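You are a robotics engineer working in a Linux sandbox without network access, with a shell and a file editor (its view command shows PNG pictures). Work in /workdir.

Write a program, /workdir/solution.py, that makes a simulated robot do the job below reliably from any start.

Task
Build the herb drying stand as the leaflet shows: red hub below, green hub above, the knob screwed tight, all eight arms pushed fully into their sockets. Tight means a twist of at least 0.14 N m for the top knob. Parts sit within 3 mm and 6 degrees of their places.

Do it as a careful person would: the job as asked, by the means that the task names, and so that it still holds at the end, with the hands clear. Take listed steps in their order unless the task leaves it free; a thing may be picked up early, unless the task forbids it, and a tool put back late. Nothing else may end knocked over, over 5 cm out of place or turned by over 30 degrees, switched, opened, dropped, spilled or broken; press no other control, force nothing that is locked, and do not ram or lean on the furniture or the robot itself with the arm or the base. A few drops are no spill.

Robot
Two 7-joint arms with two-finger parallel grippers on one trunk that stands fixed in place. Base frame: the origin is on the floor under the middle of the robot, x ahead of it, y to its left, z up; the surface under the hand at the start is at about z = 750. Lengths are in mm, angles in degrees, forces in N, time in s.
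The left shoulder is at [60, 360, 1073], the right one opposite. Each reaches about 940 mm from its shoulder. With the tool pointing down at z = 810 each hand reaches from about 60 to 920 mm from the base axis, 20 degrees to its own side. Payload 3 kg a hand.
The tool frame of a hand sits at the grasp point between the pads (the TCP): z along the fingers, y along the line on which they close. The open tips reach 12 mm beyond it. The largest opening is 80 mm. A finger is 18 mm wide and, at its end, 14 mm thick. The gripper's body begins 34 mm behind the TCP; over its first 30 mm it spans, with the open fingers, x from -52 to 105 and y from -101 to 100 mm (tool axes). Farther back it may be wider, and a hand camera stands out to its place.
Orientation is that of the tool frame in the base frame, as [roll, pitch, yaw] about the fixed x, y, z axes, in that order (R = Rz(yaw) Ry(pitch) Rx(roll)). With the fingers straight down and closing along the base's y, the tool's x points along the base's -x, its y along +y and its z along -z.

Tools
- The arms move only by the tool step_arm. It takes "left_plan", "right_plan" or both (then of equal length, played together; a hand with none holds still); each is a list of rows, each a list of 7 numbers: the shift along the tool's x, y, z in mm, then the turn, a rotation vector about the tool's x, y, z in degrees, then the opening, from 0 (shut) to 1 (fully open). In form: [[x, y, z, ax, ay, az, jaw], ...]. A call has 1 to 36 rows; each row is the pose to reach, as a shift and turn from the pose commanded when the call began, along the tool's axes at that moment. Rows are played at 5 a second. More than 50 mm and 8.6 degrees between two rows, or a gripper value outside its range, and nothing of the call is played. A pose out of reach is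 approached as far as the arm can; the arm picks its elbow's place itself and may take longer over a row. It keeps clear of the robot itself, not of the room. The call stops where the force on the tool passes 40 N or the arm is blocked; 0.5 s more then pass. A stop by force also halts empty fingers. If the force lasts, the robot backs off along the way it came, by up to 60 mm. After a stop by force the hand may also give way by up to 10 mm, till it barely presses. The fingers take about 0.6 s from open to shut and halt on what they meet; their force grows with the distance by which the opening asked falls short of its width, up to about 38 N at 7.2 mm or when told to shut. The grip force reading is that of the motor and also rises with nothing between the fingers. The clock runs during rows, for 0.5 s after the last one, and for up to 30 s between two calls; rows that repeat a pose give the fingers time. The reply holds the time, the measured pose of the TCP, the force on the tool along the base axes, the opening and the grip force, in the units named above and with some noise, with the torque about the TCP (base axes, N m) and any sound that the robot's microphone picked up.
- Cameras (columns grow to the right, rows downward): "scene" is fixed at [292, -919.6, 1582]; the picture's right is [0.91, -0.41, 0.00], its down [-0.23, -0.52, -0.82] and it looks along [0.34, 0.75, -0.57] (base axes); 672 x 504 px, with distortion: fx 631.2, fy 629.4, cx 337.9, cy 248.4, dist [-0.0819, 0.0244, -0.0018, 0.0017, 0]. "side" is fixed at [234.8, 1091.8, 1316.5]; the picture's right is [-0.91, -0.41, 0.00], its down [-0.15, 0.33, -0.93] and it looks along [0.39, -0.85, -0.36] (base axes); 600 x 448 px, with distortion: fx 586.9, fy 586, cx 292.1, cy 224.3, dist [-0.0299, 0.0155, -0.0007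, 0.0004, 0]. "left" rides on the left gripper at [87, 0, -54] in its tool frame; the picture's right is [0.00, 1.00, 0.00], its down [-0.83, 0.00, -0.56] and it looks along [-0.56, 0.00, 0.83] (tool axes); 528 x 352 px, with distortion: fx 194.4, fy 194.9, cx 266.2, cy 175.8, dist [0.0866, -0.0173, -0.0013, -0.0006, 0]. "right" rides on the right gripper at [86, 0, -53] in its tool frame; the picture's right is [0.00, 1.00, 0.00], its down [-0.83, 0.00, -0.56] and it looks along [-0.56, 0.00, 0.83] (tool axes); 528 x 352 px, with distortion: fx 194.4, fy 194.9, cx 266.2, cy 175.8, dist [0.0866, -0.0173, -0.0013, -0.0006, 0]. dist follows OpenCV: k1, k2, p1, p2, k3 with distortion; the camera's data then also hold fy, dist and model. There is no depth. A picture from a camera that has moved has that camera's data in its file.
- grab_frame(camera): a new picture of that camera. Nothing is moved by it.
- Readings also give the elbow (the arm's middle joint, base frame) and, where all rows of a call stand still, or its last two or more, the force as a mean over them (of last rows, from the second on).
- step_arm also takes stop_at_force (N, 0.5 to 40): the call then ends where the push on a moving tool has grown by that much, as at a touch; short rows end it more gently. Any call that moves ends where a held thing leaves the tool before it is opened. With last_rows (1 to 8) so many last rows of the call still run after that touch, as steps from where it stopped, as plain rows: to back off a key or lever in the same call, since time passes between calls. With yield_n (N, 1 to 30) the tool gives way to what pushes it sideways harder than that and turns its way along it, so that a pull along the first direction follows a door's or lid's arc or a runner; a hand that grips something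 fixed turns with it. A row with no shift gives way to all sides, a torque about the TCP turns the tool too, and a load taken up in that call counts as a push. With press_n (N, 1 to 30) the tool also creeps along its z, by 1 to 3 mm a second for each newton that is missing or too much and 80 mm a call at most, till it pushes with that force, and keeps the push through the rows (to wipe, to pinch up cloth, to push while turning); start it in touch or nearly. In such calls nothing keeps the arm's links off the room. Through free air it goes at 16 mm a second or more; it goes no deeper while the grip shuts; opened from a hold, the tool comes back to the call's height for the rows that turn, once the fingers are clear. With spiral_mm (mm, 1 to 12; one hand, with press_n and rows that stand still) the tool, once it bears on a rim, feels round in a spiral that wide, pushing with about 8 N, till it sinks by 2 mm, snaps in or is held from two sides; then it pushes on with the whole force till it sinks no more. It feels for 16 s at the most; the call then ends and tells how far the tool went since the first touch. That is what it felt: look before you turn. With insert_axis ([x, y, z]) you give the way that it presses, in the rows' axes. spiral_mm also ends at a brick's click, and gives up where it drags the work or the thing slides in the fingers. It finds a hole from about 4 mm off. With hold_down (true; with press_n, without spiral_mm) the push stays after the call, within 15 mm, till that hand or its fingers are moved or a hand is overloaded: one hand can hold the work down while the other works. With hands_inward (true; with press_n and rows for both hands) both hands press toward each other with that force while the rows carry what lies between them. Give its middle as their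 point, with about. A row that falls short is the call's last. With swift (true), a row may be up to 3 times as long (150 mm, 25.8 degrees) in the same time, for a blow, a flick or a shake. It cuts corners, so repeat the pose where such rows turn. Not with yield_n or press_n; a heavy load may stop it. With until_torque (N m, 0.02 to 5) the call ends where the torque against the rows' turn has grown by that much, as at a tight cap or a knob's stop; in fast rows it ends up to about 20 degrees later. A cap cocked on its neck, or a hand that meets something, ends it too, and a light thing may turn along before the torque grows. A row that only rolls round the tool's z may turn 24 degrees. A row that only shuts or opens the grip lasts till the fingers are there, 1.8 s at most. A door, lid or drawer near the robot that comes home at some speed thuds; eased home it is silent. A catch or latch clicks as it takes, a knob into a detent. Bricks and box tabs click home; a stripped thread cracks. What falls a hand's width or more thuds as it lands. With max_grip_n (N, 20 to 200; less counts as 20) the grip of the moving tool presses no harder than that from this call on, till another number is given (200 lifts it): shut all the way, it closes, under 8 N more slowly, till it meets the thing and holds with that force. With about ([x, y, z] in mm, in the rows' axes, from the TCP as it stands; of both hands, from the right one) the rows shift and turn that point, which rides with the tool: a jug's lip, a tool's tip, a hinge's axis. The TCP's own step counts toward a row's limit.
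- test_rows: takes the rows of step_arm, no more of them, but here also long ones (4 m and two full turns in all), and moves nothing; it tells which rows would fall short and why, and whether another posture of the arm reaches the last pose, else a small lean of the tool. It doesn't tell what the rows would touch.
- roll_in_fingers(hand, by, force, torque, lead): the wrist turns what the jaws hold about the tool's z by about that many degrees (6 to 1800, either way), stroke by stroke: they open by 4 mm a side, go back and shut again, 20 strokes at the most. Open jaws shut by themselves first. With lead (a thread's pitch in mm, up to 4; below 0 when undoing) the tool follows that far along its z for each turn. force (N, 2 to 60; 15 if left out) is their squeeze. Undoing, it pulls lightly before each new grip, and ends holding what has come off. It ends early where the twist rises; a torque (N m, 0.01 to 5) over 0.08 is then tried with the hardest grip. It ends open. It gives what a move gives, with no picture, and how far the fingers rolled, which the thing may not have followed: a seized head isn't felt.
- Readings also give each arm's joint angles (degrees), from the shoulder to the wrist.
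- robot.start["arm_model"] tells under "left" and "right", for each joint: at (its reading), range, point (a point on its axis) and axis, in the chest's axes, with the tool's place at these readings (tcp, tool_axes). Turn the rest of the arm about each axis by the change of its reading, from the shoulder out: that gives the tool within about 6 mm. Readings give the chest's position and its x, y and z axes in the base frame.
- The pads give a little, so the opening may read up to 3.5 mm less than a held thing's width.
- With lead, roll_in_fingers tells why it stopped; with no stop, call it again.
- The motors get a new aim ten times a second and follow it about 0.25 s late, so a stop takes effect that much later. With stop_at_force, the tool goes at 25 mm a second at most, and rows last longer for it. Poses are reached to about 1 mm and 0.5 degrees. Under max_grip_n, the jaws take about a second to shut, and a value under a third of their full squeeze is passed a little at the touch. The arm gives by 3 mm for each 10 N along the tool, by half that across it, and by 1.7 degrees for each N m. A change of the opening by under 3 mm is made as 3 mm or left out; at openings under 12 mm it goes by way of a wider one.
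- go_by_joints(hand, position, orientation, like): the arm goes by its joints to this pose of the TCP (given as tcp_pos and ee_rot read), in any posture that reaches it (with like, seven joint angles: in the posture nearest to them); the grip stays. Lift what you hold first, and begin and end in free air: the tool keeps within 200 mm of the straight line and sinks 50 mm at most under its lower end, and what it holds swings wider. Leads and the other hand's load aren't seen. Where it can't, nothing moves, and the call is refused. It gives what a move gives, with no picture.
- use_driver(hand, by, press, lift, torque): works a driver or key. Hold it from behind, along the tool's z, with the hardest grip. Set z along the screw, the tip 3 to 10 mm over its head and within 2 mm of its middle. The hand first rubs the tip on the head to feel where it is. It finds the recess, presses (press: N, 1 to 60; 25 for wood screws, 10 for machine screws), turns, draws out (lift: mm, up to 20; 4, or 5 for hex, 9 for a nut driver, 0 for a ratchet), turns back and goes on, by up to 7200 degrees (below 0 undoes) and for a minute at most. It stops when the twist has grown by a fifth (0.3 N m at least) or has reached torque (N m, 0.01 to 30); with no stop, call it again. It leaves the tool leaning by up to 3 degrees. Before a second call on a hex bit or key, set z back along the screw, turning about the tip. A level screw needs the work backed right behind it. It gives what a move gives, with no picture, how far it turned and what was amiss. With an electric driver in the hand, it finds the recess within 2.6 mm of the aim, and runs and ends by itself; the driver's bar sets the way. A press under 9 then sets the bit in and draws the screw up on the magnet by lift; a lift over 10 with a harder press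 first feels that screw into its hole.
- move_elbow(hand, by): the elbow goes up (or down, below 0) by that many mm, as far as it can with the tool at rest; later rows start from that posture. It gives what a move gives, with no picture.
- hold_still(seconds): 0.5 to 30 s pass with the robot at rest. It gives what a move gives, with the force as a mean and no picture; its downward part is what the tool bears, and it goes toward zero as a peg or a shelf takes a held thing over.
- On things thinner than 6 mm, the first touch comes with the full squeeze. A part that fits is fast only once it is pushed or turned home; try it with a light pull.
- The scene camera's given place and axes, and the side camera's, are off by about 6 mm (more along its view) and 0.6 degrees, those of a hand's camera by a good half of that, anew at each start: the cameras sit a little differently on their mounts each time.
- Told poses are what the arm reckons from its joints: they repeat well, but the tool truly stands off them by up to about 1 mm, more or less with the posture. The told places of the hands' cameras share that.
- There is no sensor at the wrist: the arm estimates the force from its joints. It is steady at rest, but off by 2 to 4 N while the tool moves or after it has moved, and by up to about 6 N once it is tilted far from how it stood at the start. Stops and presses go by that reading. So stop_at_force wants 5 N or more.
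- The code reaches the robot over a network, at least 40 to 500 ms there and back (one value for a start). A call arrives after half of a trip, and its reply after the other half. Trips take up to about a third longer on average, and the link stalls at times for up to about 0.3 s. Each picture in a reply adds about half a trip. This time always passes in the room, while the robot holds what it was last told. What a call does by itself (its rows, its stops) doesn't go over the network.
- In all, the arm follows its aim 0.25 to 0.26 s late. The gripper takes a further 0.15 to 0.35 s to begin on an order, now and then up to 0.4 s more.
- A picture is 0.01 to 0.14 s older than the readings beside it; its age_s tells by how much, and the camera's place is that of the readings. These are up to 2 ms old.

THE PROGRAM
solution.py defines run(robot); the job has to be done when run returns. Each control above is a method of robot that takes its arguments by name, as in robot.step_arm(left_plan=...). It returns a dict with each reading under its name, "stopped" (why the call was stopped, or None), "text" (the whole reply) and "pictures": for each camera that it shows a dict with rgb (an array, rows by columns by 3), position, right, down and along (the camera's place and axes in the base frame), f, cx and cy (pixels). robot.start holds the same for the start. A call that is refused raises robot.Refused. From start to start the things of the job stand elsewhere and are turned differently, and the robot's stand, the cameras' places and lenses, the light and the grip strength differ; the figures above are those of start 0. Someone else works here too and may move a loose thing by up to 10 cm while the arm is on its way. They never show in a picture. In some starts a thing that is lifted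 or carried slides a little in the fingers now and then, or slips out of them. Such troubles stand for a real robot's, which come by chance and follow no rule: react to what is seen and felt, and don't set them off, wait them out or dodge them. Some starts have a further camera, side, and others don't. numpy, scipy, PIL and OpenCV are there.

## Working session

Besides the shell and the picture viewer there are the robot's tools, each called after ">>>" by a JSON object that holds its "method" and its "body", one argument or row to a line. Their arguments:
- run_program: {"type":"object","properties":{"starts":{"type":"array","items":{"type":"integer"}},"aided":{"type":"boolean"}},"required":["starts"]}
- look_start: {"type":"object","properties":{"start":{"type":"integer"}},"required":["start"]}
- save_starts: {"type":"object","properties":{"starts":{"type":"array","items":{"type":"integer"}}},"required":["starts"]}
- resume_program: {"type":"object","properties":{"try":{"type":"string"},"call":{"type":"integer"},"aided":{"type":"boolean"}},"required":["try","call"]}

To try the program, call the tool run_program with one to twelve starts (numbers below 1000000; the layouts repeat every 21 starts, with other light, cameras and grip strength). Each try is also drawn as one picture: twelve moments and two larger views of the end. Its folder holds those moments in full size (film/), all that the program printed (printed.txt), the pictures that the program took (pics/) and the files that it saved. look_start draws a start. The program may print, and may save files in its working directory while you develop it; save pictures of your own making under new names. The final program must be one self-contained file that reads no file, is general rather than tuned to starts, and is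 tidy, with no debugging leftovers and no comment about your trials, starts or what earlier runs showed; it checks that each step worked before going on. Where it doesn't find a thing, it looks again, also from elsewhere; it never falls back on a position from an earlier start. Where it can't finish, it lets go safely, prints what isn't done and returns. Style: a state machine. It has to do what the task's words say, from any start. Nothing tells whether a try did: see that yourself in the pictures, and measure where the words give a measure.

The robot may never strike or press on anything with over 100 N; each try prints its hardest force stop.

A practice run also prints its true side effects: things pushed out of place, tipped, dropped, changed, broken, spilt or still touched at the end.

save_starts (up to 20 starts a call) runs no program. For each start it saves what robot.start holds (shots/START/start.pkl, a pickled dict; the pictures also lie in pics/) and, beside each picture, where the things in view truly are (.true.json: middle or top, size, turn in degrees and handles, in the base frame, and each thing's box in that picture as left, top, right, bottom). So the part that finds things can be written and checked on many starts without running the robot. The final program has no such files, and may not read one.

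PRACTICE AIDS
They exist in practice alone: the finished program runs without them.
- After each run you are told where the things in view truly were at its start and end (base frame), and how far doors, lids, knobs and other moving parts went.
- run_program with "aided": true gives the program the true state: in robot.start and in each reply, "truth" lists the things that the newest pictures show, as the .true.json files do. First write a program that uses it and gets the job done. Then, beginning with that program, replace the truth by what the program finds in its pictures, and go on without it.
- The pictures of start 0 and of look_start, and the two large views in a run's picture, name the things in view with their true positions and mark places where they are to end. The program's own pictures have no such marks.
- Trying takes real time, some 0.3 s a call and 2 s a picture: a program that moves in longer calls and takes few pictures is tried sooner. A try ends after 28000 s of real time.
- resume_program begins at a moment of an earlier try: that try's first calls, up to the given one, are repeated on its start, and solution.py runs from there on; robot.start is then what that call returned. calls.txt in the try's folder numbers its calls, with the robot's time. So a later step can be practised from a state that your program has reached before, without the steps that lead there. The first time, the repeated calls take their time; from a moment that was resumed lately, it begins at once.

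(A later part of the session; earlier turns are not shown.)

```bash
cd /workdir; cat src/k_skills*
```

```text
# ----------------------------------------------------------------------------
# Handling the parts
# ----------------------------------------------------------------------------

FOOT_SHIFT, FOOT_TURN = 40.0, 23.0
ARM_ROOM = 215.0   # an arm that lies nearer than this to the stand gets harder to take with each one put in
SLIDE_SPREAD = (2.0, 0.7, 2.0, 1.5, 3.0, 1.5)   # how a held thing may sit otherwise than it was taken
SLIP_SPREAD = (6.0, 1.5, 6.0, 4.0, 25.0, 4.0)   # and how, once it has slipped
SLIPS = ([np.r_[0 * Y, degrees * Y] for degrees in sorted(range(-90, 91, 4), key=abs)]
         + [np.r_[x, 0, z, 0, 0, 0] for x, z in product(range(-18, 19, 6), repeat=2)])
DROOPS = [np.r_[0 * Z, degrees * turn(Z, bearing)[:3, 0]] for degrees, bearing in product((3, 6), range(0, 360, 60))]
FOOT_SPREAD = (1.5, 1.5, 0.5, 0.3, 0.3, 2.0)
LEAN_SPREAD = (1.0, 1.0, 0.6, 0.8, 0.8, 2.0)    # the post has play in the foot
# By how many degrees a part that does not go in is turned, and by how many mm it is taken aside, try after try.
SQUARE_TRIES = (0, 0), (3, 0), (-3, 0), (0, 0), (5.5, 0), (-5.5, 0), (0, 0.7), (0, -0.7)
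ROUND_TRIES = (0, 0), (0, 0.9), (0, -0.9), (0, 0)
KNOB_TORQUE, KNOB_LEAD = 0.22, 1.2


def measure_in_joint(views, body, others, tries):
    """Measures a part that sits in its joint; an arm droops a little, and more if it is not home."""
    tilt, hints = (2.5, DROOPS * (tries > 1)) if body.kind == "arm" else (0.7, ())
    free = Free([body], (0.5, 0.5, 2.0, tilt, tilt, 2.0), body.T @ shift(z=10))
    return measure(views, free, others, tries, hints=hints)


class Handler(Bench):
    def __init__(self, robot):
        super().__init__(robot)
        self.grasp = None         # the grasp that was last planned with
        self.way_out = None       # a hand that is in a tight place, and its pose outside if it holds a thing
        self.failed_grasps = []
        self.foot_home = None     # where the foot was first seen

    def move(self, side, T, pace, what, slack=4.0, **options):
        """Takes a hand straight to T, and expects it to meet nothing."""
        stopped = self.rig.go(side, T, pace, **options)
        if stopped or np.linalg.norm(between(T, self.rig.tools[side])[:3]) > slack:
            raise Trouble(f"the {side} hand was held up {what}: {stopped or 'out of reach'}")

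    # Taking and leaving

    def take(self, body, plan, view):
        """Shuts a hand on a thing, after a second look at it from where the hand sets out."""
        rig, side = self.rig, plan.side
        body.T = plan.T
        self.park(OTHER[side])
        rig.grip(side, plan.grasp.opening)
        self.travel(side, body.T @ plan.grasp.T @ shift(z=-APPROACH))
        free = Free([body], (2, 2, 2, 1.5, 1.5, 3))
        measure([view, rig.look(side)], free, self.things)
        if free.match([1]) < POOR:
            raise Trouble(f"the {body.kind} is no longer where it was")
        tool = body.T @ plan.grasp.T
        self.way_out, self.grasp = (side, None), plan.grasp
        self.failed_grasps.append(tool)
        self.move(side, tool @ shift(z=-14), 20, f"before the {body.kind}", stop_at_force=TOUCH_FORCE)
        self.move(side, tool, 7, f"at the {body.kind}", stop_at_force=TOUCH_FORCE)
        rig.grip(side, 0)
        if abs(rig.widths[side] - plan.grasp.width) > 3.5:
            raise Trouble(f"the fingers shut to {rig.widths[side]:.0f} mm on the {body.kind}")
        self.failed_grasps.pop()
        body.T, body.hand = inverse(plan.grasp.T), side

    def still_held(self):
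        return self.rig.widths[self.held.hand] > self.grasp.width - 6

    def expect_held(self):
        if not self.still_held():
            raise Trouble(f"the {self.held.kind} has slipped out of the fingers")

    def check_hold(self):
        """Looks how the thing sits in the fingers; gives the views.

        A hand's own camera tells depth badly, so the other hand looks too if the thing seems to have moved."""
        self.expect_held()
        body = self.held
        views, believed = [self.rig.look(body.hand)], body.T
        if self.measure_hold(views) > FAIR and np.abs(between(inverse(believed), inverse(body.T))).max() < 3.5:
            return views
        body.T = believed
        if view := self.watch_hold():
            views.append(view)
        if self.measure_hold(views) < POOR:
            body.T = believed
            raise Trouble(f"the {body.kind} is not clearly seen in the fingers")
        return views

    def measure_hold(self, views):
        """Fits the held thing to the views, as one that has slid or swivelled if that is much better."""
        body = self.held
        slipped = Body(body.kind, body.T, body.hand)
        match = measure(views, Free([body], SLIDE_SPREAD, HERE), self.things)
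        if match < GOOD:
            free = Free([slipped], SLIP_SPREAD, HERE)
            measure(views, free, self.bodies(body), 1, hints=SLIPS)
            if (better := measure(views, free, self.bodies(body), 16)) > max(match + 0.15, FAIR):
                body.T, match = slipped.T, better
        return match

    def watch_hold(self):
        """The other hand's view of the held thing, along the line about which that can swivel, or None."""
        body, helper = self.held, OTHER[self.held.hand]
        tool = self.rig.tools[body.hand]
        swivels = [tool @ turn(Y, degrees) for degrees in (-45, 45)]
        points = np.vstack([apply(T @ body.T, CLOUDS[body.kind][::15]) for T in [tool] + swivels])
        view = self.watch(helper, points, lambda way, axes: 6 * ramp(np.abs(way @ tool[:3, 1]), 0.75, 0), (150, 260),
                          [body], swivels)
        self.park(helper, False)
        return view

    def pick_up(self, body, plan, view, lift=LIFT * Z):
        self.take(body, plan, view)
        lifted = pose(lift) @ self.rig.tools[plan.side]
        self.move(plan.side, lifted, 15, f"lifting the {body.kind}", stop_at_force=2 * TOUCH_FORCE)
        self.way_out = None
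        self.check_hold()

    def open_hand(self, side):
        if body := self.held:
            body.T, body.hand = body.placed(self.rig.tools), None
        self.way_out = side, None
        self.rig.grip(side, self.grasp.opening)

    def let_go(self):
        """Opens the fingers and draws the hand back."""
        side, kind = self.held.hand, self.held.kind
        self.open_hand(side)
        self.move(side, self.rig.tools[side] @ shift(z=-APPROACH), 15, f"leaving the {kind}", slack=12)
        self.way_out = None

    def back_out(self):
        """Frees a hand from a tight place: with the thing if that comes along easily, else without it."""
        rig = self.rig
        if self.held and not self.still_held():
            self.things.remove(self.held)
        if self.way_out:
            side, outside = self.way_out
            if not self.held or outside is None or rig.go(side, outside, 5, stop_at_force=TOUCH_FORCE):
                self.open_hand(side)
                rig.go(side, rig.tools[side] @ shift(z=-APPROACH), 10, stop_at_force=2 * TOUCH_FORCE)
            self.way_out = None

    def choose_goal(self, goals):
        """The best of the goals for the held thing as it sits in the fingers now, or None."""
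        body = self.held
        self.grasp = self.grasp._replace(T=inverse(body.T))
        reach = Reach(self.space(body.hand, body, visits=[]), -2.0, ample_gap(goals))
        return best_goal(reach, self.grasp, goals, self.rig.joints[body.hand])[1]

    # Places on the board

    def free_places(self, body):
        """Level poses on the mat with room around them, those near to the thing and to the robot first."""
        x, y = self.board.half - 45
        places = apply(self.board.T, [(u, v, 0) for u in np.arange(-x, x, 20) for v in np.arange(-y, y, 20)])
        others = cKDTree(np.vstack([apply(b.T, CLOUDS[b.kind]) for b in self.bodies(body) if b.hand is None])[:, :2])
        room = others.query(places[:, :2])[0]
        here = apply(body.placed(self.rig.tools), MIDDLE[body.kind] * Z)
        cost = np.linalg.norm(places - here, axis=1) / 3 + places[:, 0] - 3 * np.minimum(room, 90)
        if body.kind == "arm":
            cost += 4 * np.maximum(ARM_ROOM + 20 - np.linalg.norm(places - self.stand["foot"].middle, axis=1), 0)
        chosen = []
        for k in np.argsort(cost):
            if room[k] > 45 and all(np.linalg.norm(places[k] - place) > 55 for place in chosen):
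                chosen.append(places[k])
        return [pose(place, self.board.T[:3, :3]) for place in chosen[:8]]

    def board_goals(self, body):
        """Goals for laying a thing down on the mat."""
        tree = cKDTree(np.vstack([apply(b.T, CLOUDS[b.kind]) for b in self.bodies(body) if b.hand is None]))
        long = body.kind in ON_RESTS
        way = ways_to_lie(body.kind)[-1 if long else 0][0]
        goals = []
        for (rank, place), yaw in product(enumerate(self.free_places(body)), range(0, 360, 30)):
            T = place @ turn(Z, yaw) @ way
            points = apply(T, CLOUDS[body.kind][::4])
            if tree.query(points)[0].min() > 12 and self.board.inside(points).min() > 5:
                rolled = [T @ turn(Z, roll) for roll in (range(0, 360, 20) if long else [0])]
                goals += [Goal(shift(z=drop) @ T, shift(z=LIFT) @ T, rank / 4 + drop / 3)
                          for T in rolled for drop in range(1, 14, 3)]
        return goals

    def set_down(self):
        body, side = self.held, self.held.hand
        goal = self.choose_goal(self.board_goals(body))
        if goal is None:
            raise Trouble(f"no place to lay the {body.kind} down")
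        self.park(OTHER[side])
        self.travel(side, goal.before @ inverse(body.T))
        self.expect_held()
        self.way_out = side, self.rig.tools[side]
        self.rig.go(side, goal.T @ inverse(body.T), 10, stop_at_force=TOUCH_FORCE)
        self.let_go()

    # The foot

    def foot_goals(self, foot):
        """Poses a little nearer to the robot, turned so that one hand or the other can serve the far sockets."""
        home, here = self.foot_home, foot.T[:3, 3]
        wanted = FOOT_TURN if home[1] > 20 else np.interp(home[1], (-150, -50), (-14, -19))
        axes = (turn(Z, np.clip(wrap(wanted - heading(foot.T[:3, 0]), 90), -FOOT_TURN, FOOT_TURN)) @ foot.T)[:3, :3]
        others = cKDTree(np.vstack([apply(b.T, CLOUDS[b.kind]) for b in self.bodies(foot)])[:, :2])
        places = [home - share * FOOT_SHIFT * turn(Z, bearing)[:3, 0]
                  for share, bearing in product((1, 0.75, 0.5, 0.25), (0, 20, -20, 40, -40))]
        goals = []
        for place in [here] + [p for p in places if others.query(np.linspace(here, p, 8)[1:, :2])[0].min() > 65]:
            far = min(np.linalg.norm((place - link.shoulder)[:2]) for link in self.rig.links.values())
            cost = (place[0] - home[0] + FOOT_SHIFT + max(far - 770, 0)) / 4
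            goals.append(Goal(pose((*place[:2], here[2]), axes), foot.T, max(cost, 0)))
        return goals

    def slide_foot(self):
        foot, view = self.locate("foot")
        plan = make_plan(self, foot, self.foot_goals(foot), lift=0 * Z, avoid=self.failed_grasps)
        if plan is None:
            raise Trouble("the foot is out of reach")
        step = inverse(plan.T) @ plan.goal.T
        self.take(foot, plan, view)
        self.move(plan.side, foot.placed(self.rig.tools) @ step @ plan.grasp.T, 5, "sliding the foot", swing=3)
        self.let_go()
        if measure([self.rig.look(plan.side)], resting(foot, self.board, 2), self.things) < FAIR:
            raise Trouble("the foot is not where it was left")
        self.stand["foot"] = foot

    # Joining a part to the stand

    def host_free(self, name):
        """A part of the stand, free to be measured; the post and all that is on it lean together."""
        host, upper = self.stand[name], self.built[1:]
        if name == "foot":
            return Free([host], FOOT_SPREAD, host.T, upper)
        return Free([host], LEAN_SPREAD, self.stand["post"].T @ shift(z=11), [b for b in upper if b is not host])

    def admit(self, name, body):
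        """Counts a part to the stand. A hub's first socket is the one farthest from the robot."""
        if name in HUBS:
            body.T = max((body.T @ turn(Z, 90 * k) for k in range(4)), key=lambda T: (T @ socket(name, 0))[0, 3])
        self.stand[name] = body

    def height_over_seat(self, name, body):
        joint = JOINTS[name]
        return (inverse(self.stand[joint.host].T @ joint.seat) @ body.placed(self.rig.tools))[2, 3]

    def is_home(self, name, body):
        return self.height_over_seat(name, body) < JOINTS[name].floor + 2.2

    def side_view(self, name, across):
        """The points about a joint that tell how it stands, and a wish to see them from the side, square to across."""
        joint = JOINTS[name]
        seat = self.stand[joint.host].T @ joint.seat
        low, high = (-20, ARM_LENGTH + 15) if kind_of(name) == "arm" else (joint.entry - 45, joint.entry + 35)
        points = apply(seat, [(x, y, z) for z in np.linspace(low, high, 6) for x, y in ((8, 0), (-4, 7), (-4, -7))])
        rise = 30 if name == "post" else 8

        def wish(way, axes):
            return 4 * (way @ across) ** 2 + ((90 - angle(way, seat[:3, 2]) - rise) / 30) ** 2
        return points, wish

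    def leans(self, name, free):
        """Steps by which a host may have leaned away from a push along its joint, or to either side."""
        joint = JOINTS[name]
        way = frame(self.stand["foot"].T[:3, 3], Z, 1e-3 * X - (self.stand[joint.host].T @ joint.seat)[:3, 2])
        edge = way @ shift(x=25)
        tilts = product((0, 0.8, -0.8), (0.7, 1.4, 2.1, 2.8, 0, -0.7, -1.4))
        return [between(free.pivot, edge @ turn((*tilt, 0)) @ inverse(edge) @ free.pivot) for tilt in tilts]

    def see_joint(self, name, views):
        """Measures the host and the held part together; gives the Free of each and, if both show, their covariance."""
        free = host, part = self.host_free(JOINTS[name].host), Free([self.held], SLIDE_SPREAD, HERE)
        hints = self.leans(name, host)
        fit(views, free, self.things, (8, 6, 4, 3, 2))
        if host.in_view and host.match() < GOOD - 0.03:
            measure(views, host, self.things, 6, GOOD - 0.03, hints)
        if part.in_view and part.match() < GOOD - 0.05:
            measure(views, part, self.things, 12, GOOD - 0.05)
        variances = fit(views, free, self.things, (5, 3, 2, 2))[:12, :12]
        return host, part, None if any(f.in_view and f.match() < POOR for f in free) else variances

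    def gauge(self, name, views):
        """Measures a joint before it is made; gives the way across it that is least sure, and the doubt in mm."""
        joint, tools, body = JOINTS[name], self.rig.tools, self.held
        host, part, variances = self.see_joint(name, views)
        if variances is None or all(view.side == body.hand for view in views):
            part.place(np.zeros(6))   # such views don't tell the hold better than it is known
        if variances is None:
            raise Trouble(f"the {joint.host} and the {body.kind} are not clearly seen together")
        if np.abs(between(self.grasp.T, inverse(body.T))).max() > 10:
            raise Trouble(f"the {name} has shifted in the fingers")
        mouth = self.stand[joint.host].T @ joint.seat @ shift(z=joint.entry)
        lever = mouth[:3, :2].T @ np.hstack([-host.lever(mouth[:3, 3], tools), part.lever(mouth[:3, 3], tools)])
        doubts, ways = np.linalg.eigh(lever @ variances @ lever.T)
        return mouth[:3, :2] @ ways[:, 1], np.sqrt(doubts[1])

    def seen_height(self, name):
        """How far over its place the held part stands by both cameras; what is believed stays as it is."""
        *free, variances = self.see_joint(name, [self.rig.look(side) for side in SIDES])
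        height = np.inf if variances is None else self.height_over_seat(name, self.held)
        for f in free:
            f.place(np.zeros(6))
        return height

    def tool_at(self, name, roll, height):
        """The tool's pose that holds the part at a height over its place, rolled about the joint's axis."""
        joint = JOINTS[name]
        aside = joint.aim * np.interp(joint.entry - height, (2, 6, 10), (1, 0.4, 0.15))
        return self.stand[joint.host].T @ joint.seat @ shift(x=aside, z=height) @ roll @ inverse(self.held.T)

    def slide(self, name, roll, height):
        """Takes the held part along its joint to a height, or until it meets with force; tells if it did."""
        start = self.height_over_seat(name, self.held)
        heights = [*np.linspace(start, height, 2 + int(abs(height - start) / 2))[1:], height]
        path = [self.tool_at(name, roll, h) for h in heights]
        stopped = self.rig.play(self.held.hand, path, stop_at_force=TOUCH_FORCE)
        self.expect_held()
        return stopped

    def push_home(self, name, roll, release):
        """Pushes the held part into its joint, a little way at first; tells if it is seen to get there."""
        joint = JOINTS[name]

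        def short_of(height):
            self.slide(name, roll, height)
            return self.seen_height(name) - max(height, joint.floor)

        begun = joint.entry - (20 if joint.host == "post" else 6)
        short = short_of(begun) if begun > release else 0
        if short > 4.5 or (short > 2.5 and short_of(begun - 4) > short + 2):
            return False
        short = short_of(release)
        for _ in range(2):
            if joint.aim and 0.6 < short < 5:   # the post has leaned away before the push
                release -= min(short + 1, 3)
                short = short_of(release)
        return short < 3

    def join(self, name, goal):
        """Brings the held part before its joint, lines it up by both cameras, and puts it in."""
        rig, body, joint = self.rig, self.held, JOINTS[name]
        side, helper, host = body.hand, OTHER[body.hand], self.stand[joint.host]
        step = inverse(host.T @ joint.seat) @ goal.T
        roll, release = pose(axes=step[:3, :3]), step[2, 3]
        self.park(helper)
        self.travel(side, goal.before @ inverse(body.T))
        self.gauge(name, self.check_hold())
        self.way_out = side, rig.tools[side]
        hover = self.tool_at(name, roll, joint.entry + HOVER + 3)
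        self.move(side, hover, 10, f"before the {joint.host}", stop_at_force=TOUCH_FORCE)
        views = [rig.look(side)]
        unsure, doubt = self.gauge(name, views)[0], np.inf
        visits = [self.tool_at(name, roll, release) @ shift(z=-back) for back in (0, APPROACH)]
        while len(views) < 3 and doubt > 0.22:
            view = self.watch(helper, *self.side_view(name, unsure), (105, 260), (host, body), visits)
            if view is None:
                break
            views.append(view)
            unsure, doubt = self.gauge(name, views)

        unsure = unsure @ (host.T @ joint.seat)[:3, :3]
        for attempt, (twist, aside) in enumerate(SQUARE_TRIES if joint.headings == 4 else ROUND_TRIES):
            varied = pose(aside * unsure) @ roll @ turn(Z, twist)
            self.slide(name, varied, joint.entry + HOVER - 2)
            if twist == 0:
                self.gauge(name, (views[1:-1] if attempt == 0 else []) + [rig.look(helper), rig.look(side)])
            if self.push_home(name, varied, release):
                break
            if self.slide(name, varied, joint.entry + HOVER + 3):
                raise Trouble(f"the {name} sticks in the {joint.host}")
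        else:
            raise Trouble(f"the {name} does not go in")
        self.let_go()
        self.confirm(name, body, joint.seat @ roll, [rig.look(s) for s in SIDES])

    def confirm(self, name, body, seat, views):
        """Checks that a part that was let go sits in its place, and counts it to the stand."""
        joint = JOINTS[name]
        host = self.stand[joint.host]
        free = self.host_free(joint.host)
        measure(views, free, self.bodies(body), 6, GOOD - 0.03, self.leans(name, free))
        body.T = host.T @ seat @ shift(z=joint.floor)
        if measure_in_joint(views, body, self.things, 6) < FAIR or not self.is_home(name, body):
            raise Trouble(f"the {name} is not seen in its place")
        self.admit(name, body)

    # The knob

    def screw_knob(self):
        """Rolls the knob until the twist has risen and the knob is seen down on the green hub."""
        rig, knob, green = self.rig, self.stand["knob"], self.stand["green"]
        grasp = grasps("knob")[0]
        options, reaches = [], {side: Reach(self.space(side, knob, visits=[])) for side in SIDES}
        for side, yaw in product(SIDES, range(0, 360, 20)):
            T = frame(apply(knob.T @ grasp.T, 0 * Z), -Z, turn(Z, yaw)[:3, 0])
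            cost, joints = reaches[side](T, FULL_OPENING)
            if joints is not None and reaches[side](T @ shift(z=-APPROACH), FULL_OPENING)[1] is not None:
                options.append((cost + abs(joints[6] - (JOINT_LOW[6] + JOINT_HIGH[6]) / 2) / 60, side, T))
        if not options:
            raise Trouble("the knob cannot be reached from above")
        _, side, T = min(options, key=first)
        self.park(OTHER[side])
        rig.grip(side, grasp.opening)
        self.travel(side, T @ shift(z=-APPROACH))
        self.way_out, self.grasp = (side, None), grasp
        upright, firm = T[:3, :3], 0
        for _ in range(12):
            self.see_top(rig.look(side))
            height = self.height_over_seat("knob", knob)
            if firm == 2:
                break
            self.move(side, pose(apply(knob.T @ grasp.T, 0 * Z), upright), 15, "at the knob", stop_at_force=TOUCH_FORCE)
            turns = float(np.clip(360 * (height + 1) / KNOB_LEAD, 240, 720))
            firm = firm + 1 if rig.roll(side, turns, KNOB_TORQUE, KNOB_LEAD) else 0
        if firm < 2 or height > 3.5:
            raise Trouble("the knob does not come tight")
        self.move(side, shift(z=APPROACH) @ rig.tools[side], 15, "leaving the knob", slack=12)
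        self.way_out = None

    def see_top(self, view):
        """Measures the green hub, and with it the whole stand, and the knob's height on it."""
        green, knob = self.stand["green"], self.stand["knob"]
        free = Free([green], (2, 2, 0.5, 0.7, 0.7, 4), green.T, [b for b in self.stand.values() if b is not green])
        if measure([view], free, self.things) < GOOD:
            free.spread = np.array([3, 3, 0.5, 0.7, 0.7, 30])
            if measure([view], free, self.things, 30) < FAIR:
                raise Trouble("the green hub is not clearly seen under the knob")
        knob.T = green.T @ shift(z=(inverse(green.T) @ knob.T)[2, 3])
        if measure([view], Free([knob], (0.4, 0.4, 3, 0.5, 0.5, 0.1)), self.things, 8) < POOR:
            raise Trouble("the knob is not clearly seen on the post")

    # Looking the stand over

    def find_stand(self, views):
        """Measures the stand as a whole, also where it has been shifted or turned."""
        parts = self.built
        free = Free(parts, (3, 3, 0.5, 0.4, 0.4, 4), parts[0].T)
        options = [(measure(views, free, self.things, 3, GOOD), free.step)]
        if options[0][0] < GOOD - 0.1:
            seen = recognise(views[-1], self.board, "foot", self.bodies(*parts), 1)
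            free.spread = np.array([100, 100, 0.5, 0.4, 0.4, 50])
            for body, yaw in product([b for _, b in seen], range(-40, 41, 10)):   # a quarter turn looks like none
                free.place(np.r_[apply(inverse(free.pivot), body.T[:3, 3])[:2], 0, 0, 0, yaw])
                options.append((measure(views, free, self.things, 1) - 0.05, free.step))
        match, step = max(options, key=first)
        free.place(step)
        if len(parts) > 1:
            measure(views, Free(parts[1:], LEAN_SPREAD, parts[1].T @ shift(z=11)), self.things, 1)
        return max(match, measure(views, resting(parts[0], self.board, 1), self.things, 1)) > POOR

    def occupant(self, name):
        return self.stand.get(name) or self.unseated.get(name)

    def seen_in_joint(self, name, views):
        """The match and the body of a part that sits in its joint, at the height at which it fits the views best.

        An arm's sides tell its line, and its outer end alone its place on that line."""
        joint, kind, known = JOINTS[name], kind_of(name), self.occupant(name)
        others = [body for body in self.bodies(known) if body in self.built or not self.aloft(body)]
        body = Body(kind, known.T if known else self.stand[joint.host].T @ joint.seat)
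        match = measure_in_joint(views, body, others, 3)
        if match > GOOD and kind != "arm":
            return match, body
        seat = body.T @ shift(z=-self.height_over_seat(name, body))
        shape, tries, odds = (arm_shape(False), 1, 0.15) if kind == "arm" else (None, 3, 0.04)

        def merit(option):   # it takes a fair match to say that a part is not home
            match = measure_in_joint(views, option, others, tries)
            return max(match + odds, FAIR + 0.03) if self.is_home(name, option) else match

        options = [Body(kind, seat @ shift(z=height), shape=shape) for height in np.arange(0, joint.entry, 4)]
        body.T = max(options, key=merit).T
        return measure_in_joint(views, body, others, 1), body

    def examine(self, name, views):
        """Tells whether a joint is "empty" or has its part "home" or "short" of that, and gives the part's body.

        What is believed counts as one voice; near views are added until two voices agree."""
        host, known = JOINTS[name].host, self.occupant(name)
        voices = [("home" if name in self.stand else "short" if known else "empty", known)]
        for looks in range(4):
            if looks:
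                points, wish = self.side_view(name, 0 * Z)
                points = np.vstack([points, apply(body.T, CLOUDS[body.kind][::20])])
                other = unlike(views[3:], points.mean(0))
                views = views + [self.watch_alone(points, lambda *where: wish(*where) + other(*where) / 2,
                                                  distance=(120, 220), skip=[self.stand[host], known])]
                measure(views, self.host_free(host), self.things)
            match, body = self.seen_in_joint(name, views)
            if match < POOR - 0.05 or match > FAIR + 0.05:
                state = "empty" if match < POOR else "home" if self.is_home(name, body) else "short"
                voices.append((state, body))
                if state in map(first, voices[:-1]):
                    break
        return voices[-1]

    def review(self):
        """Looks at the stand from three sides, and corrects what is believed of the parts that can come off it."""
        views, parts = [], self.built
        for _ in range(3):
            points = np.vstack([apply(body.T, CLOUDS[body.kind][::20]) for body in parts])
            views.append(self.watch_alone(points, unlike(views, points.mean(0)), distance=(190, 300), skip=parts))
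            found = self.find_stand(views)
        if not found:
            raise Trouble("the stand is not to be found")
        doubtful = {list(self.stand)[-1], *self.unseated, *(name for name in self.stand if kind_of(name) == "arm")}
        if self.next_part and (kind_of(self.next_part) == "arm" or not self.held):
            doubtful.add(self.next_part)
        for name, joint in JOINTS.items():
            if name in doubtful and joint.host in self.stand:
                self.note(name, *self.examine(name, views))
        self.things = self.bodies(*(body for kind in KIT for body in self.loose(kind) if self.aloft(body)))

    def note(self, name, state, body):
        """Takes over what a joint was found to hold."""
        if state == "home" and name in self.stand:
            return
        self.things = self.bodies(self.stand.pop(name, None), self.unseated.pop(name, None))
        if state != "empty":
            self.things = self.bodies(*self.loose(name)) + [body]
            if state == "home":
                self.admit(name, body)
            else:
                self.unseated[name] = body
```

```bash
cd /workdir; cat src/i_plan*; cat src/c_parts*
```

```text
# ----------------------------------------------------------------------------
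# Planning: which hand holds a thing where, so that it can be both taken and put in place
# ----------------------------------------------------------------------------

APPROACH, LIFT = 45.0, 50.0


class Grasp(NamedTuple):
    T: np.ndarray        # the tool's pose in the thing's frame
    width: float         # what the opening reads when the thing is held
    cost: float
    firm: bool = True    # whether it will do for fitting the thing to another

    @property
    def opening(self):
        return self.width + 18


@lru_cache(maxsize=None)
def grasps(kind):
    """The ways in which a thing can be held."""
    def around(base, width, leans, easiest, slack, extra=0.0, yaws=range(0, 360, 15), depth=0.0, power=2):
        """Across base's z, with the hand leaning away from that axis; the cost grows away from the easiest lean."""
        return [Grasp(base @ turn(Z, yaw) @ turn(Y, sign * lean) @ DOWN @ shift(z=-depth), width,
                      extra + ((lean - easiest) / slack) ** power)
                for yaw, lean in product(yaws, leans) for sign in (1, -1)[:1 + (lean > 0)]]

    def loosely(options):
        return [grasp._replace(firm=False) for grasp in options]

    if kind in HUBS:
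        notches = np.arange(0, 360, 90) + 45 * (kind == "red")
        found = around(shift(z=12), 42.8, np.arange(0, 38, 7.5), 0, 32, yaws=notches, depth=5, power=4)
        loose = around(shift(z=12), 42.8, np.arange(0, 46, 7.5), 0, np.inf, 2.0, notches, depth=8)
        for k, depth in product(range(4), (2, 6)):
            loose += around(socket(kind, k) @ shift(z=-8), 17.6, range(30, 101, 10), 60, 50, 0.6 * depth, depth=depth)
        return found + loosely(loose)
    if kind in ("spacer", "knob"):
        base, width = (shift(z=20), 29.4) if kind == "spacer" else (shift(z=18), 27.9)
        shallow = around(base @ shift(z=2), width, range(33, 52, 3), 0, np.inf, 5.0, range(0, 360, 10), depth=5.5)
        return around(base, width, range(0, 76, 15), 0, 55) + shallow
    if kind == "foot":
        return around(shift(z=32), 41.7, range(0, 22, 7), 0, 30)
    if kind == "post":
        loose = around(shift(z=121), 29.2, range(55, 126, 10), 90, 35, 3.0)
        return around(shift(z=88), 21.6, range(55, 106, 10), 85, 35) + loosely(loose)
    found, loose = [], []
    for z, (depth, extra) in product((45, 57, 70, 85), ((3, 0), (7.3, 2))):
        found += around(shift(z=z), 11.1, range(40, 121, 10), 75, 45, extra, depth=depth)
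    for z in (10, 28):
        loose += around(shift(z=z), 11.1, range(30, 151, 10), 90, 45, 6 - z / 10, depth=7.3)
    return [grasp._replace(cost=grasp.cost + 4 * blindness(grasp.T)) for grasp in found] + loosely(loose)


def blindness(tool):
    """How badly the camera of a hand that holds an arm sees the socket before the arm's end, from 0 to 1."""
    camera, mouth = np.array([87.0, 0, -54]), -13 * Z
    x, _, z = apply(inverse(tool), mouth) - camera
    bearing = np.degrees(np.arctan2(-x, z))
    return max(ramp(bearing, 60, 72), ramp(bearing, 4, -6), ramp(angle(apply(tool, camera) - mouth, Z), 28, 12))


def relabelled(body):
    """The poses that a thing can as well be said to have."""
    T = body.T
    if body.kind in ("spacer", "knob", "arm") and abs(T[2, 2]) < 0.9:
        T = frame(T[:3, 3], T[:3, 2], Z)
    return [T, T @ turned_over(body.kind)] if body.kind in ("spacer", "arm") else [T]


class Goal(NamedTuple):
    """Where a thing is let go, the pose from which it goes straight there, and what speaks against this choice."""
    T: np.ndarray
    before: np.ndarray
    cost: float = 0.0
    is_joint: bool = False


class Plan(NamedTuple):
    cost: float
    side: str
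    T: np.ndarray        # the thing's pose before it is taken
    grasp: Grasp
    goal: Goal


class Reach:
    """What it costs a hand to stand at tool poses; it needs the least gap to things, and is glad of the ample one."""

    def __init__(self, space, least=1.0, ample=4.0):
        self.space, self.least, self.ample, self.known = space, least, ample, {}

    def __call__(self, T, opening):
        key = opening, *np.round(T[:3, 1:].ravel() * np.tile((50, 50, 1), 3)).astype(int)
            self.known[key] = self.rate(T, opening)

    def rate(self, T, opening):
        if T[2, 2] > 0.3 or not self.space.link.may_reach(T[:3, 3], T[:3, 2]):
            return np.inf, None
        strain, joints = self.space.link.easiest(T)
        gap = -np.inf if joints is None else self.space.hand_gap(T, opening)
        if gap < self.least or self.space.arm_gap(joints) < 0:
            return np.inf, None
        return strain + 2 * max((self.ample - gap) / (self.ample - 1), 0) ** 1.5 * np.sqrt(self.ample / 4), joints

    def along(self, poses, opening):
        """The greatest cost on straight ways through the poses."""
        return max(self(T, opening)[0] for A, B in zip(poses, poses[1:]) for T in [A] + line(A, B, 16))


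def ample_gap(goals):
    """By the stand a hand wants room to spare, as the thing may come to sit otherwise in its fingers."""
    return 13.0 if any(goal.is_joint for goal in goals) else 4.0


def best_goal(reach, grasp, goals, start, limit=np.inf):
    """The cost and the goal to which a thing in this grasp is best taken from the posture start."""
    options = []
    for goal in goals:
        if goal.cost < limit and (grasp.firm or not goal.is_joint):
            cost, joints = reach(goal.T @ grasp.T, grasp.opening)
            if joints is not None:
                options.append((cost, goal.cost + np.sum(((joints - start) / 220) ** 2), goal))
    best = limit, None
    for cost, extra, goal in sorted(options, key=lambda option: option[0] + option[1]):
        if cost + extra >= best[0]:
            break
        T = goal.T @ grasp.T
        cost = extra + (cost + reach.along([goal.before @ grasp.T, T, T @ shift(z=-APPROACH)], grasp.opening)) / 2
        if cost < best[0]:
            best = cost, goal
    return best


def kinship(A, B):
    """How alike two tool poses are, by their places above all: from 0 to 4."""
    step = between(A, B)
    return 2 * np.exp(-np.sum((step[:3] / 10) ** 2)) * (1 + np.exp(-np.sum((step[3:] / 20) ** 2)))


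def make_plan(bench, body, goals, lift=LIFT * Z, avoid=(), least_gap=1.0):
    """The easiest way for a hand to take a thing to one of the goals, or None; avoid lists tool poses that failed."""
    best = Plan(np.inf, None, None, None, None)
    for side in sorted(SIDES, key=lambda side: -SIGN[side] * body.middle[1]):
        taking = Reach(bench.space(side, visits=[]), least_gap)
        lifting = Reach(bench.space(side, body, visits=[]), least_gap)
        placing = Reach(lifting.space, ample=ample_gap(goals))
        options = []
        for T, grasp in product(relabelled(body), grasps(body.kind)):
            tool = T @ grasp.T
            steep = tool[2, 2] < -0.45 or tool[2, 3] > bench.board.top + 60
            if steep and grasp.cost < best.cost and (grasp.firm or not any(goal.is_joint for goal in goals)):
                cost = grasp.cost + sum(kinship(tool, other) for other in avoid)
                options.append((cost + taking(tool, grasp.opening)[0], cost, T, grasp))
        for least, cost, T, grasp in sorted(options, key=first):
            if least >= best.cost:
                break
            tool = T @ grasp.T
            rest, goal = best_goal(placing, grasp, goals, taking(tool, grasp.opening)[1], best.cost - least)
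            if goal is not None:
                worst = max(taking.along([tool @ shift(z=-APPROACH), tool], grasp.opening),
                            lifting.along([tool, pose(lift) @ tool], grasp.width))
                best = min(best, Plan((least + cost + worst) / 2 + rest, side, T, grasp, goal), key=first)
    return best if best.side else None


class Joint(NamedTuple):
    """How a part goes on its host, down its own z."""
    host: str
    seat: np.ndarray     # the part's place in the host's frame
    entry: float         # how far above that place the two meet
    headings: int        # in how many ways it fits round its axis
    releases: tuple      # how far above its place it may be let go; below floor it is pushed home
    floor: float = 0.0   # how far above its place it comes to rest
    aim: float = 0.0     # how far beside the axis, along the seat's x, it is brought to the host


def on_post(kind):
    return shift(z=SEAT[kind] - SEAT["post"])


def in_socket(hub, k):
    """An arm is aimed high: a stand that gives way to it lifts the socket, and so toward the arm's line."""
    return Joint(hub, socket(hub, k) @ shift(z=-SOCKET_DEPTH), SOCKET_DEPTH, 24, (-2,), aim=2.0)


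JOINTS = {"post": Joint("foot", shift(z=SEAT["post"]), 22.0, 4, (-1,)),
          "red": Joint("post", on_post("red"), POST_TOP - on_post("red")[2, 3], 4, (1, 12, 24, 36, 50)),
          "spacer": Joint("post", on_post("spacer"), POST_TOP - on_post("spacer")[2, 3], 24, (1, 12, 24)),
          "green": Joint("post", on_post("green"), POST_TOP - on_post("green")[2, 3], 4, (1,)),
          "knob": Joint("green", shift(z=SEAT["knob"] - SEAT["green"]), 12.0, 24, (6.0,), 7.1),
          **{f"{hub} arm {n + 1}": in_socket(hub, k) for hub in HUBS for n, k in enumerate((0, 1, 3, 2))}}
HOVER = 5.0


def kind_of(name):
    return "arm" if "arm" in name else name


def seat_goals(joint, host):
    """The ways in which a part can be put on its host at the pose host."""
    seats = [host @ joint.seat @ turn(Z, 360 * k / joint.headings) for k in range(joint.headings)]
    return [Goal(T @ shift(z=release), T @ shift(z=joint.entry + HOVER + 25), max(release, 0) / 30, True)
            for T in seats for release in joint.releases]


# ----------------------------------------------------------------------------
# The kit and the gripper. Each part's z is its axis, its origin at its lower end.
# ----------------------------------------------------------------------------

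HERE = np.eye(4)
HUBS = ("red", "green")
ARM_LENGTH = 130.0
SOCKET_RISE = 15.0
SOCKET_DEPTH = 18.3
POST_SQUARE_TOP, POST_TOP = 209.0, 221.0
SEAT = {"post": 6.0, "red": 133.0, "spacer": 159.0, "green": 189.0, "knob": 215.0}   # heights over the foot's sole


def socket(hub, k):
    """The mouth of a hub's socket in the hub's frame: z points out of it, x upward."""
    bearing = 90 * k + (45 if hub == "green" else 0)
    return turn(Z, bearing) @ shift(z=6.0) @ turn(Y, 90 - SOCKET_RISE) @ turn(Z, 180) @ shift(z=40.0)


def foot_shape():
    s = Shape("iron", 3.0)
    s.turned(HERE, [(0, 60.3), (3.5, 60.3), (14, 28), (20, 20.7), (28, 20.7)], sharp=(0, 1, 4))
    s.square_hole(HERE, 28, 9.1)
    return s


def post_shape():
    s = Shape("wood")
    s.block(HERE, (-8.9, -8.9, 0), (8.9, 8.9, 22))
    s.turned(HERE, [(22, 15), (34, 15), (40, 11.2), (68, 12.6), (109.5, 10.6), (115.3, 15), (127, 15)], sharp=(0, 6))
    s.block(HERE, (-7, -7, 127), (7, 7, POST_SQUARE_TOP))
    s.turned(HERE, [(POST_SQUARE_TOP, 2.7), (POST_TOP, 2.7)], outline=False)
    return s


def hub_shape(colour):
    s = Shape(colour, 2.0, 0.2)
    s.turned(HERE, [(0, 16.9), (26, 16.9)], sharp=(0, 1))
    for z in (0, 26):
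        s.square_hole(HERE, z, 7.25)
    for k in range(4):
        s.turned(socket(colour, k), [(-25, 9.25), (0, 9.25)], sharp=(1,))
        s.circle(socket(colour, k), 0, 6.25, HOLE)
    return s


def spacer_shape():
    s = Shape("brown")
    s.turned(HERE, [(0, 14.9), (30, 14.9)], sharp=(0, 1))
    for z in (0, 30):
        s.circle(HERE, z, 10.45, HOLE)
    return s


def knob_shape():
    s = Shape("brass", 1.5, 0.45)
    collar = [(0, 13), (3.6, 13), (3.6, 9), (10.2, 9)]
    head = [(10.2, 11.8), (14.5, 14.4), (23, 14.7), (27, 12.2), (30.5, 8.2), (34.2, 0.5)]
    s.turned(HERE, collar + head, sharp=(0,), smooth=(1, 4, 5, 6, 7, 8))
    return s


def arm_shape(whole=True):
    """An arm with all its edges, or with the rim of its outer end alone."""
    s = Shape("wood", 2.5 if whole else 1.0)
    profile = [(0, 5.2), (0.8, 6), (ARM_LENGTH - 0.8, 6), (ARM_LENGTH, 5.2)]
    s.turned(HERE, profile, sharp=(0, 3) if whole else (3,), outline=whole)
    return s


def rest_shape():
    s = Shape("wood")
    s.block(HERE, (-14, -14, -5), (1, 14, 5), edges=False)
    return s


def gripper_shape(width, camera=True):
    """The hand in its tool frame; the first two boxes are the finger tips."""
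    s = Shape("rubber", 1.0)
    for low, high in (((-9.5, 0, -7), (9.5, 14, 12)), ((-10, 7, -22), (10, 22, -7)), ((-11, 3, -34), (11, 27, -22))):
        for T in (HERE, turn(Z, 180)):
            s.block(T @ shift(y=width / 2), low, high, edges=False)
    s.block(HERE, (-22, -96, -45), (22, 96, -34), edges=False)
    s.block(HERE, (-31, -102, -100), (31, 102, -45), edges=False)
    s.block(HERE, (-53, -20, -82), (-31, 20, -38), edges=False)
    s.block(HERE, (-55, -55, -160), (55, 55, -100), edges=False)
    if camera:
        s.block(HERE, (68, -15, -78), (108, 15, -38), edges=False)
        s.block(HERE, (31, -6, -92), (70, 6, -58), edges=False)
    return s


SHAPES = {"foot": foot_shape(), "post": post_shape(), "red": hub_shape("red"), "green": hub_shape("green"),
          "spacer": spacer_shape(), "knob": knob_shape(), "arm": arm_shape(), "rest": rest_shape()}
CLOUDS = {kind: shape.cloud() for kind, shape in SHAPES.items()}
MIDDLE = {"foot": 10.0, "post": 100.0, "red": 13.0, "green": 13.0, "spacer": 15.0, "knob": 17.0,
          "arm": ARM_LENGTH / 2, "rest": 0.0}


class Body:
    """A thing and its pose: in the base frame, or in the tool frame of the hand that holds it."""

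    def __init__(self, kind, T, hand=None, shape=None):
        self.kind, self.T, self.hand = kind, T, hand
        self.shape = shape or SHAPES[kind]

    def placed(self, tools):
        return self.T if self.hand is None else tools[self.hand] @ self.T

    @property
    def middle(self):
        return apply(self.T, MIDDLE[self.kind] * Z)
```

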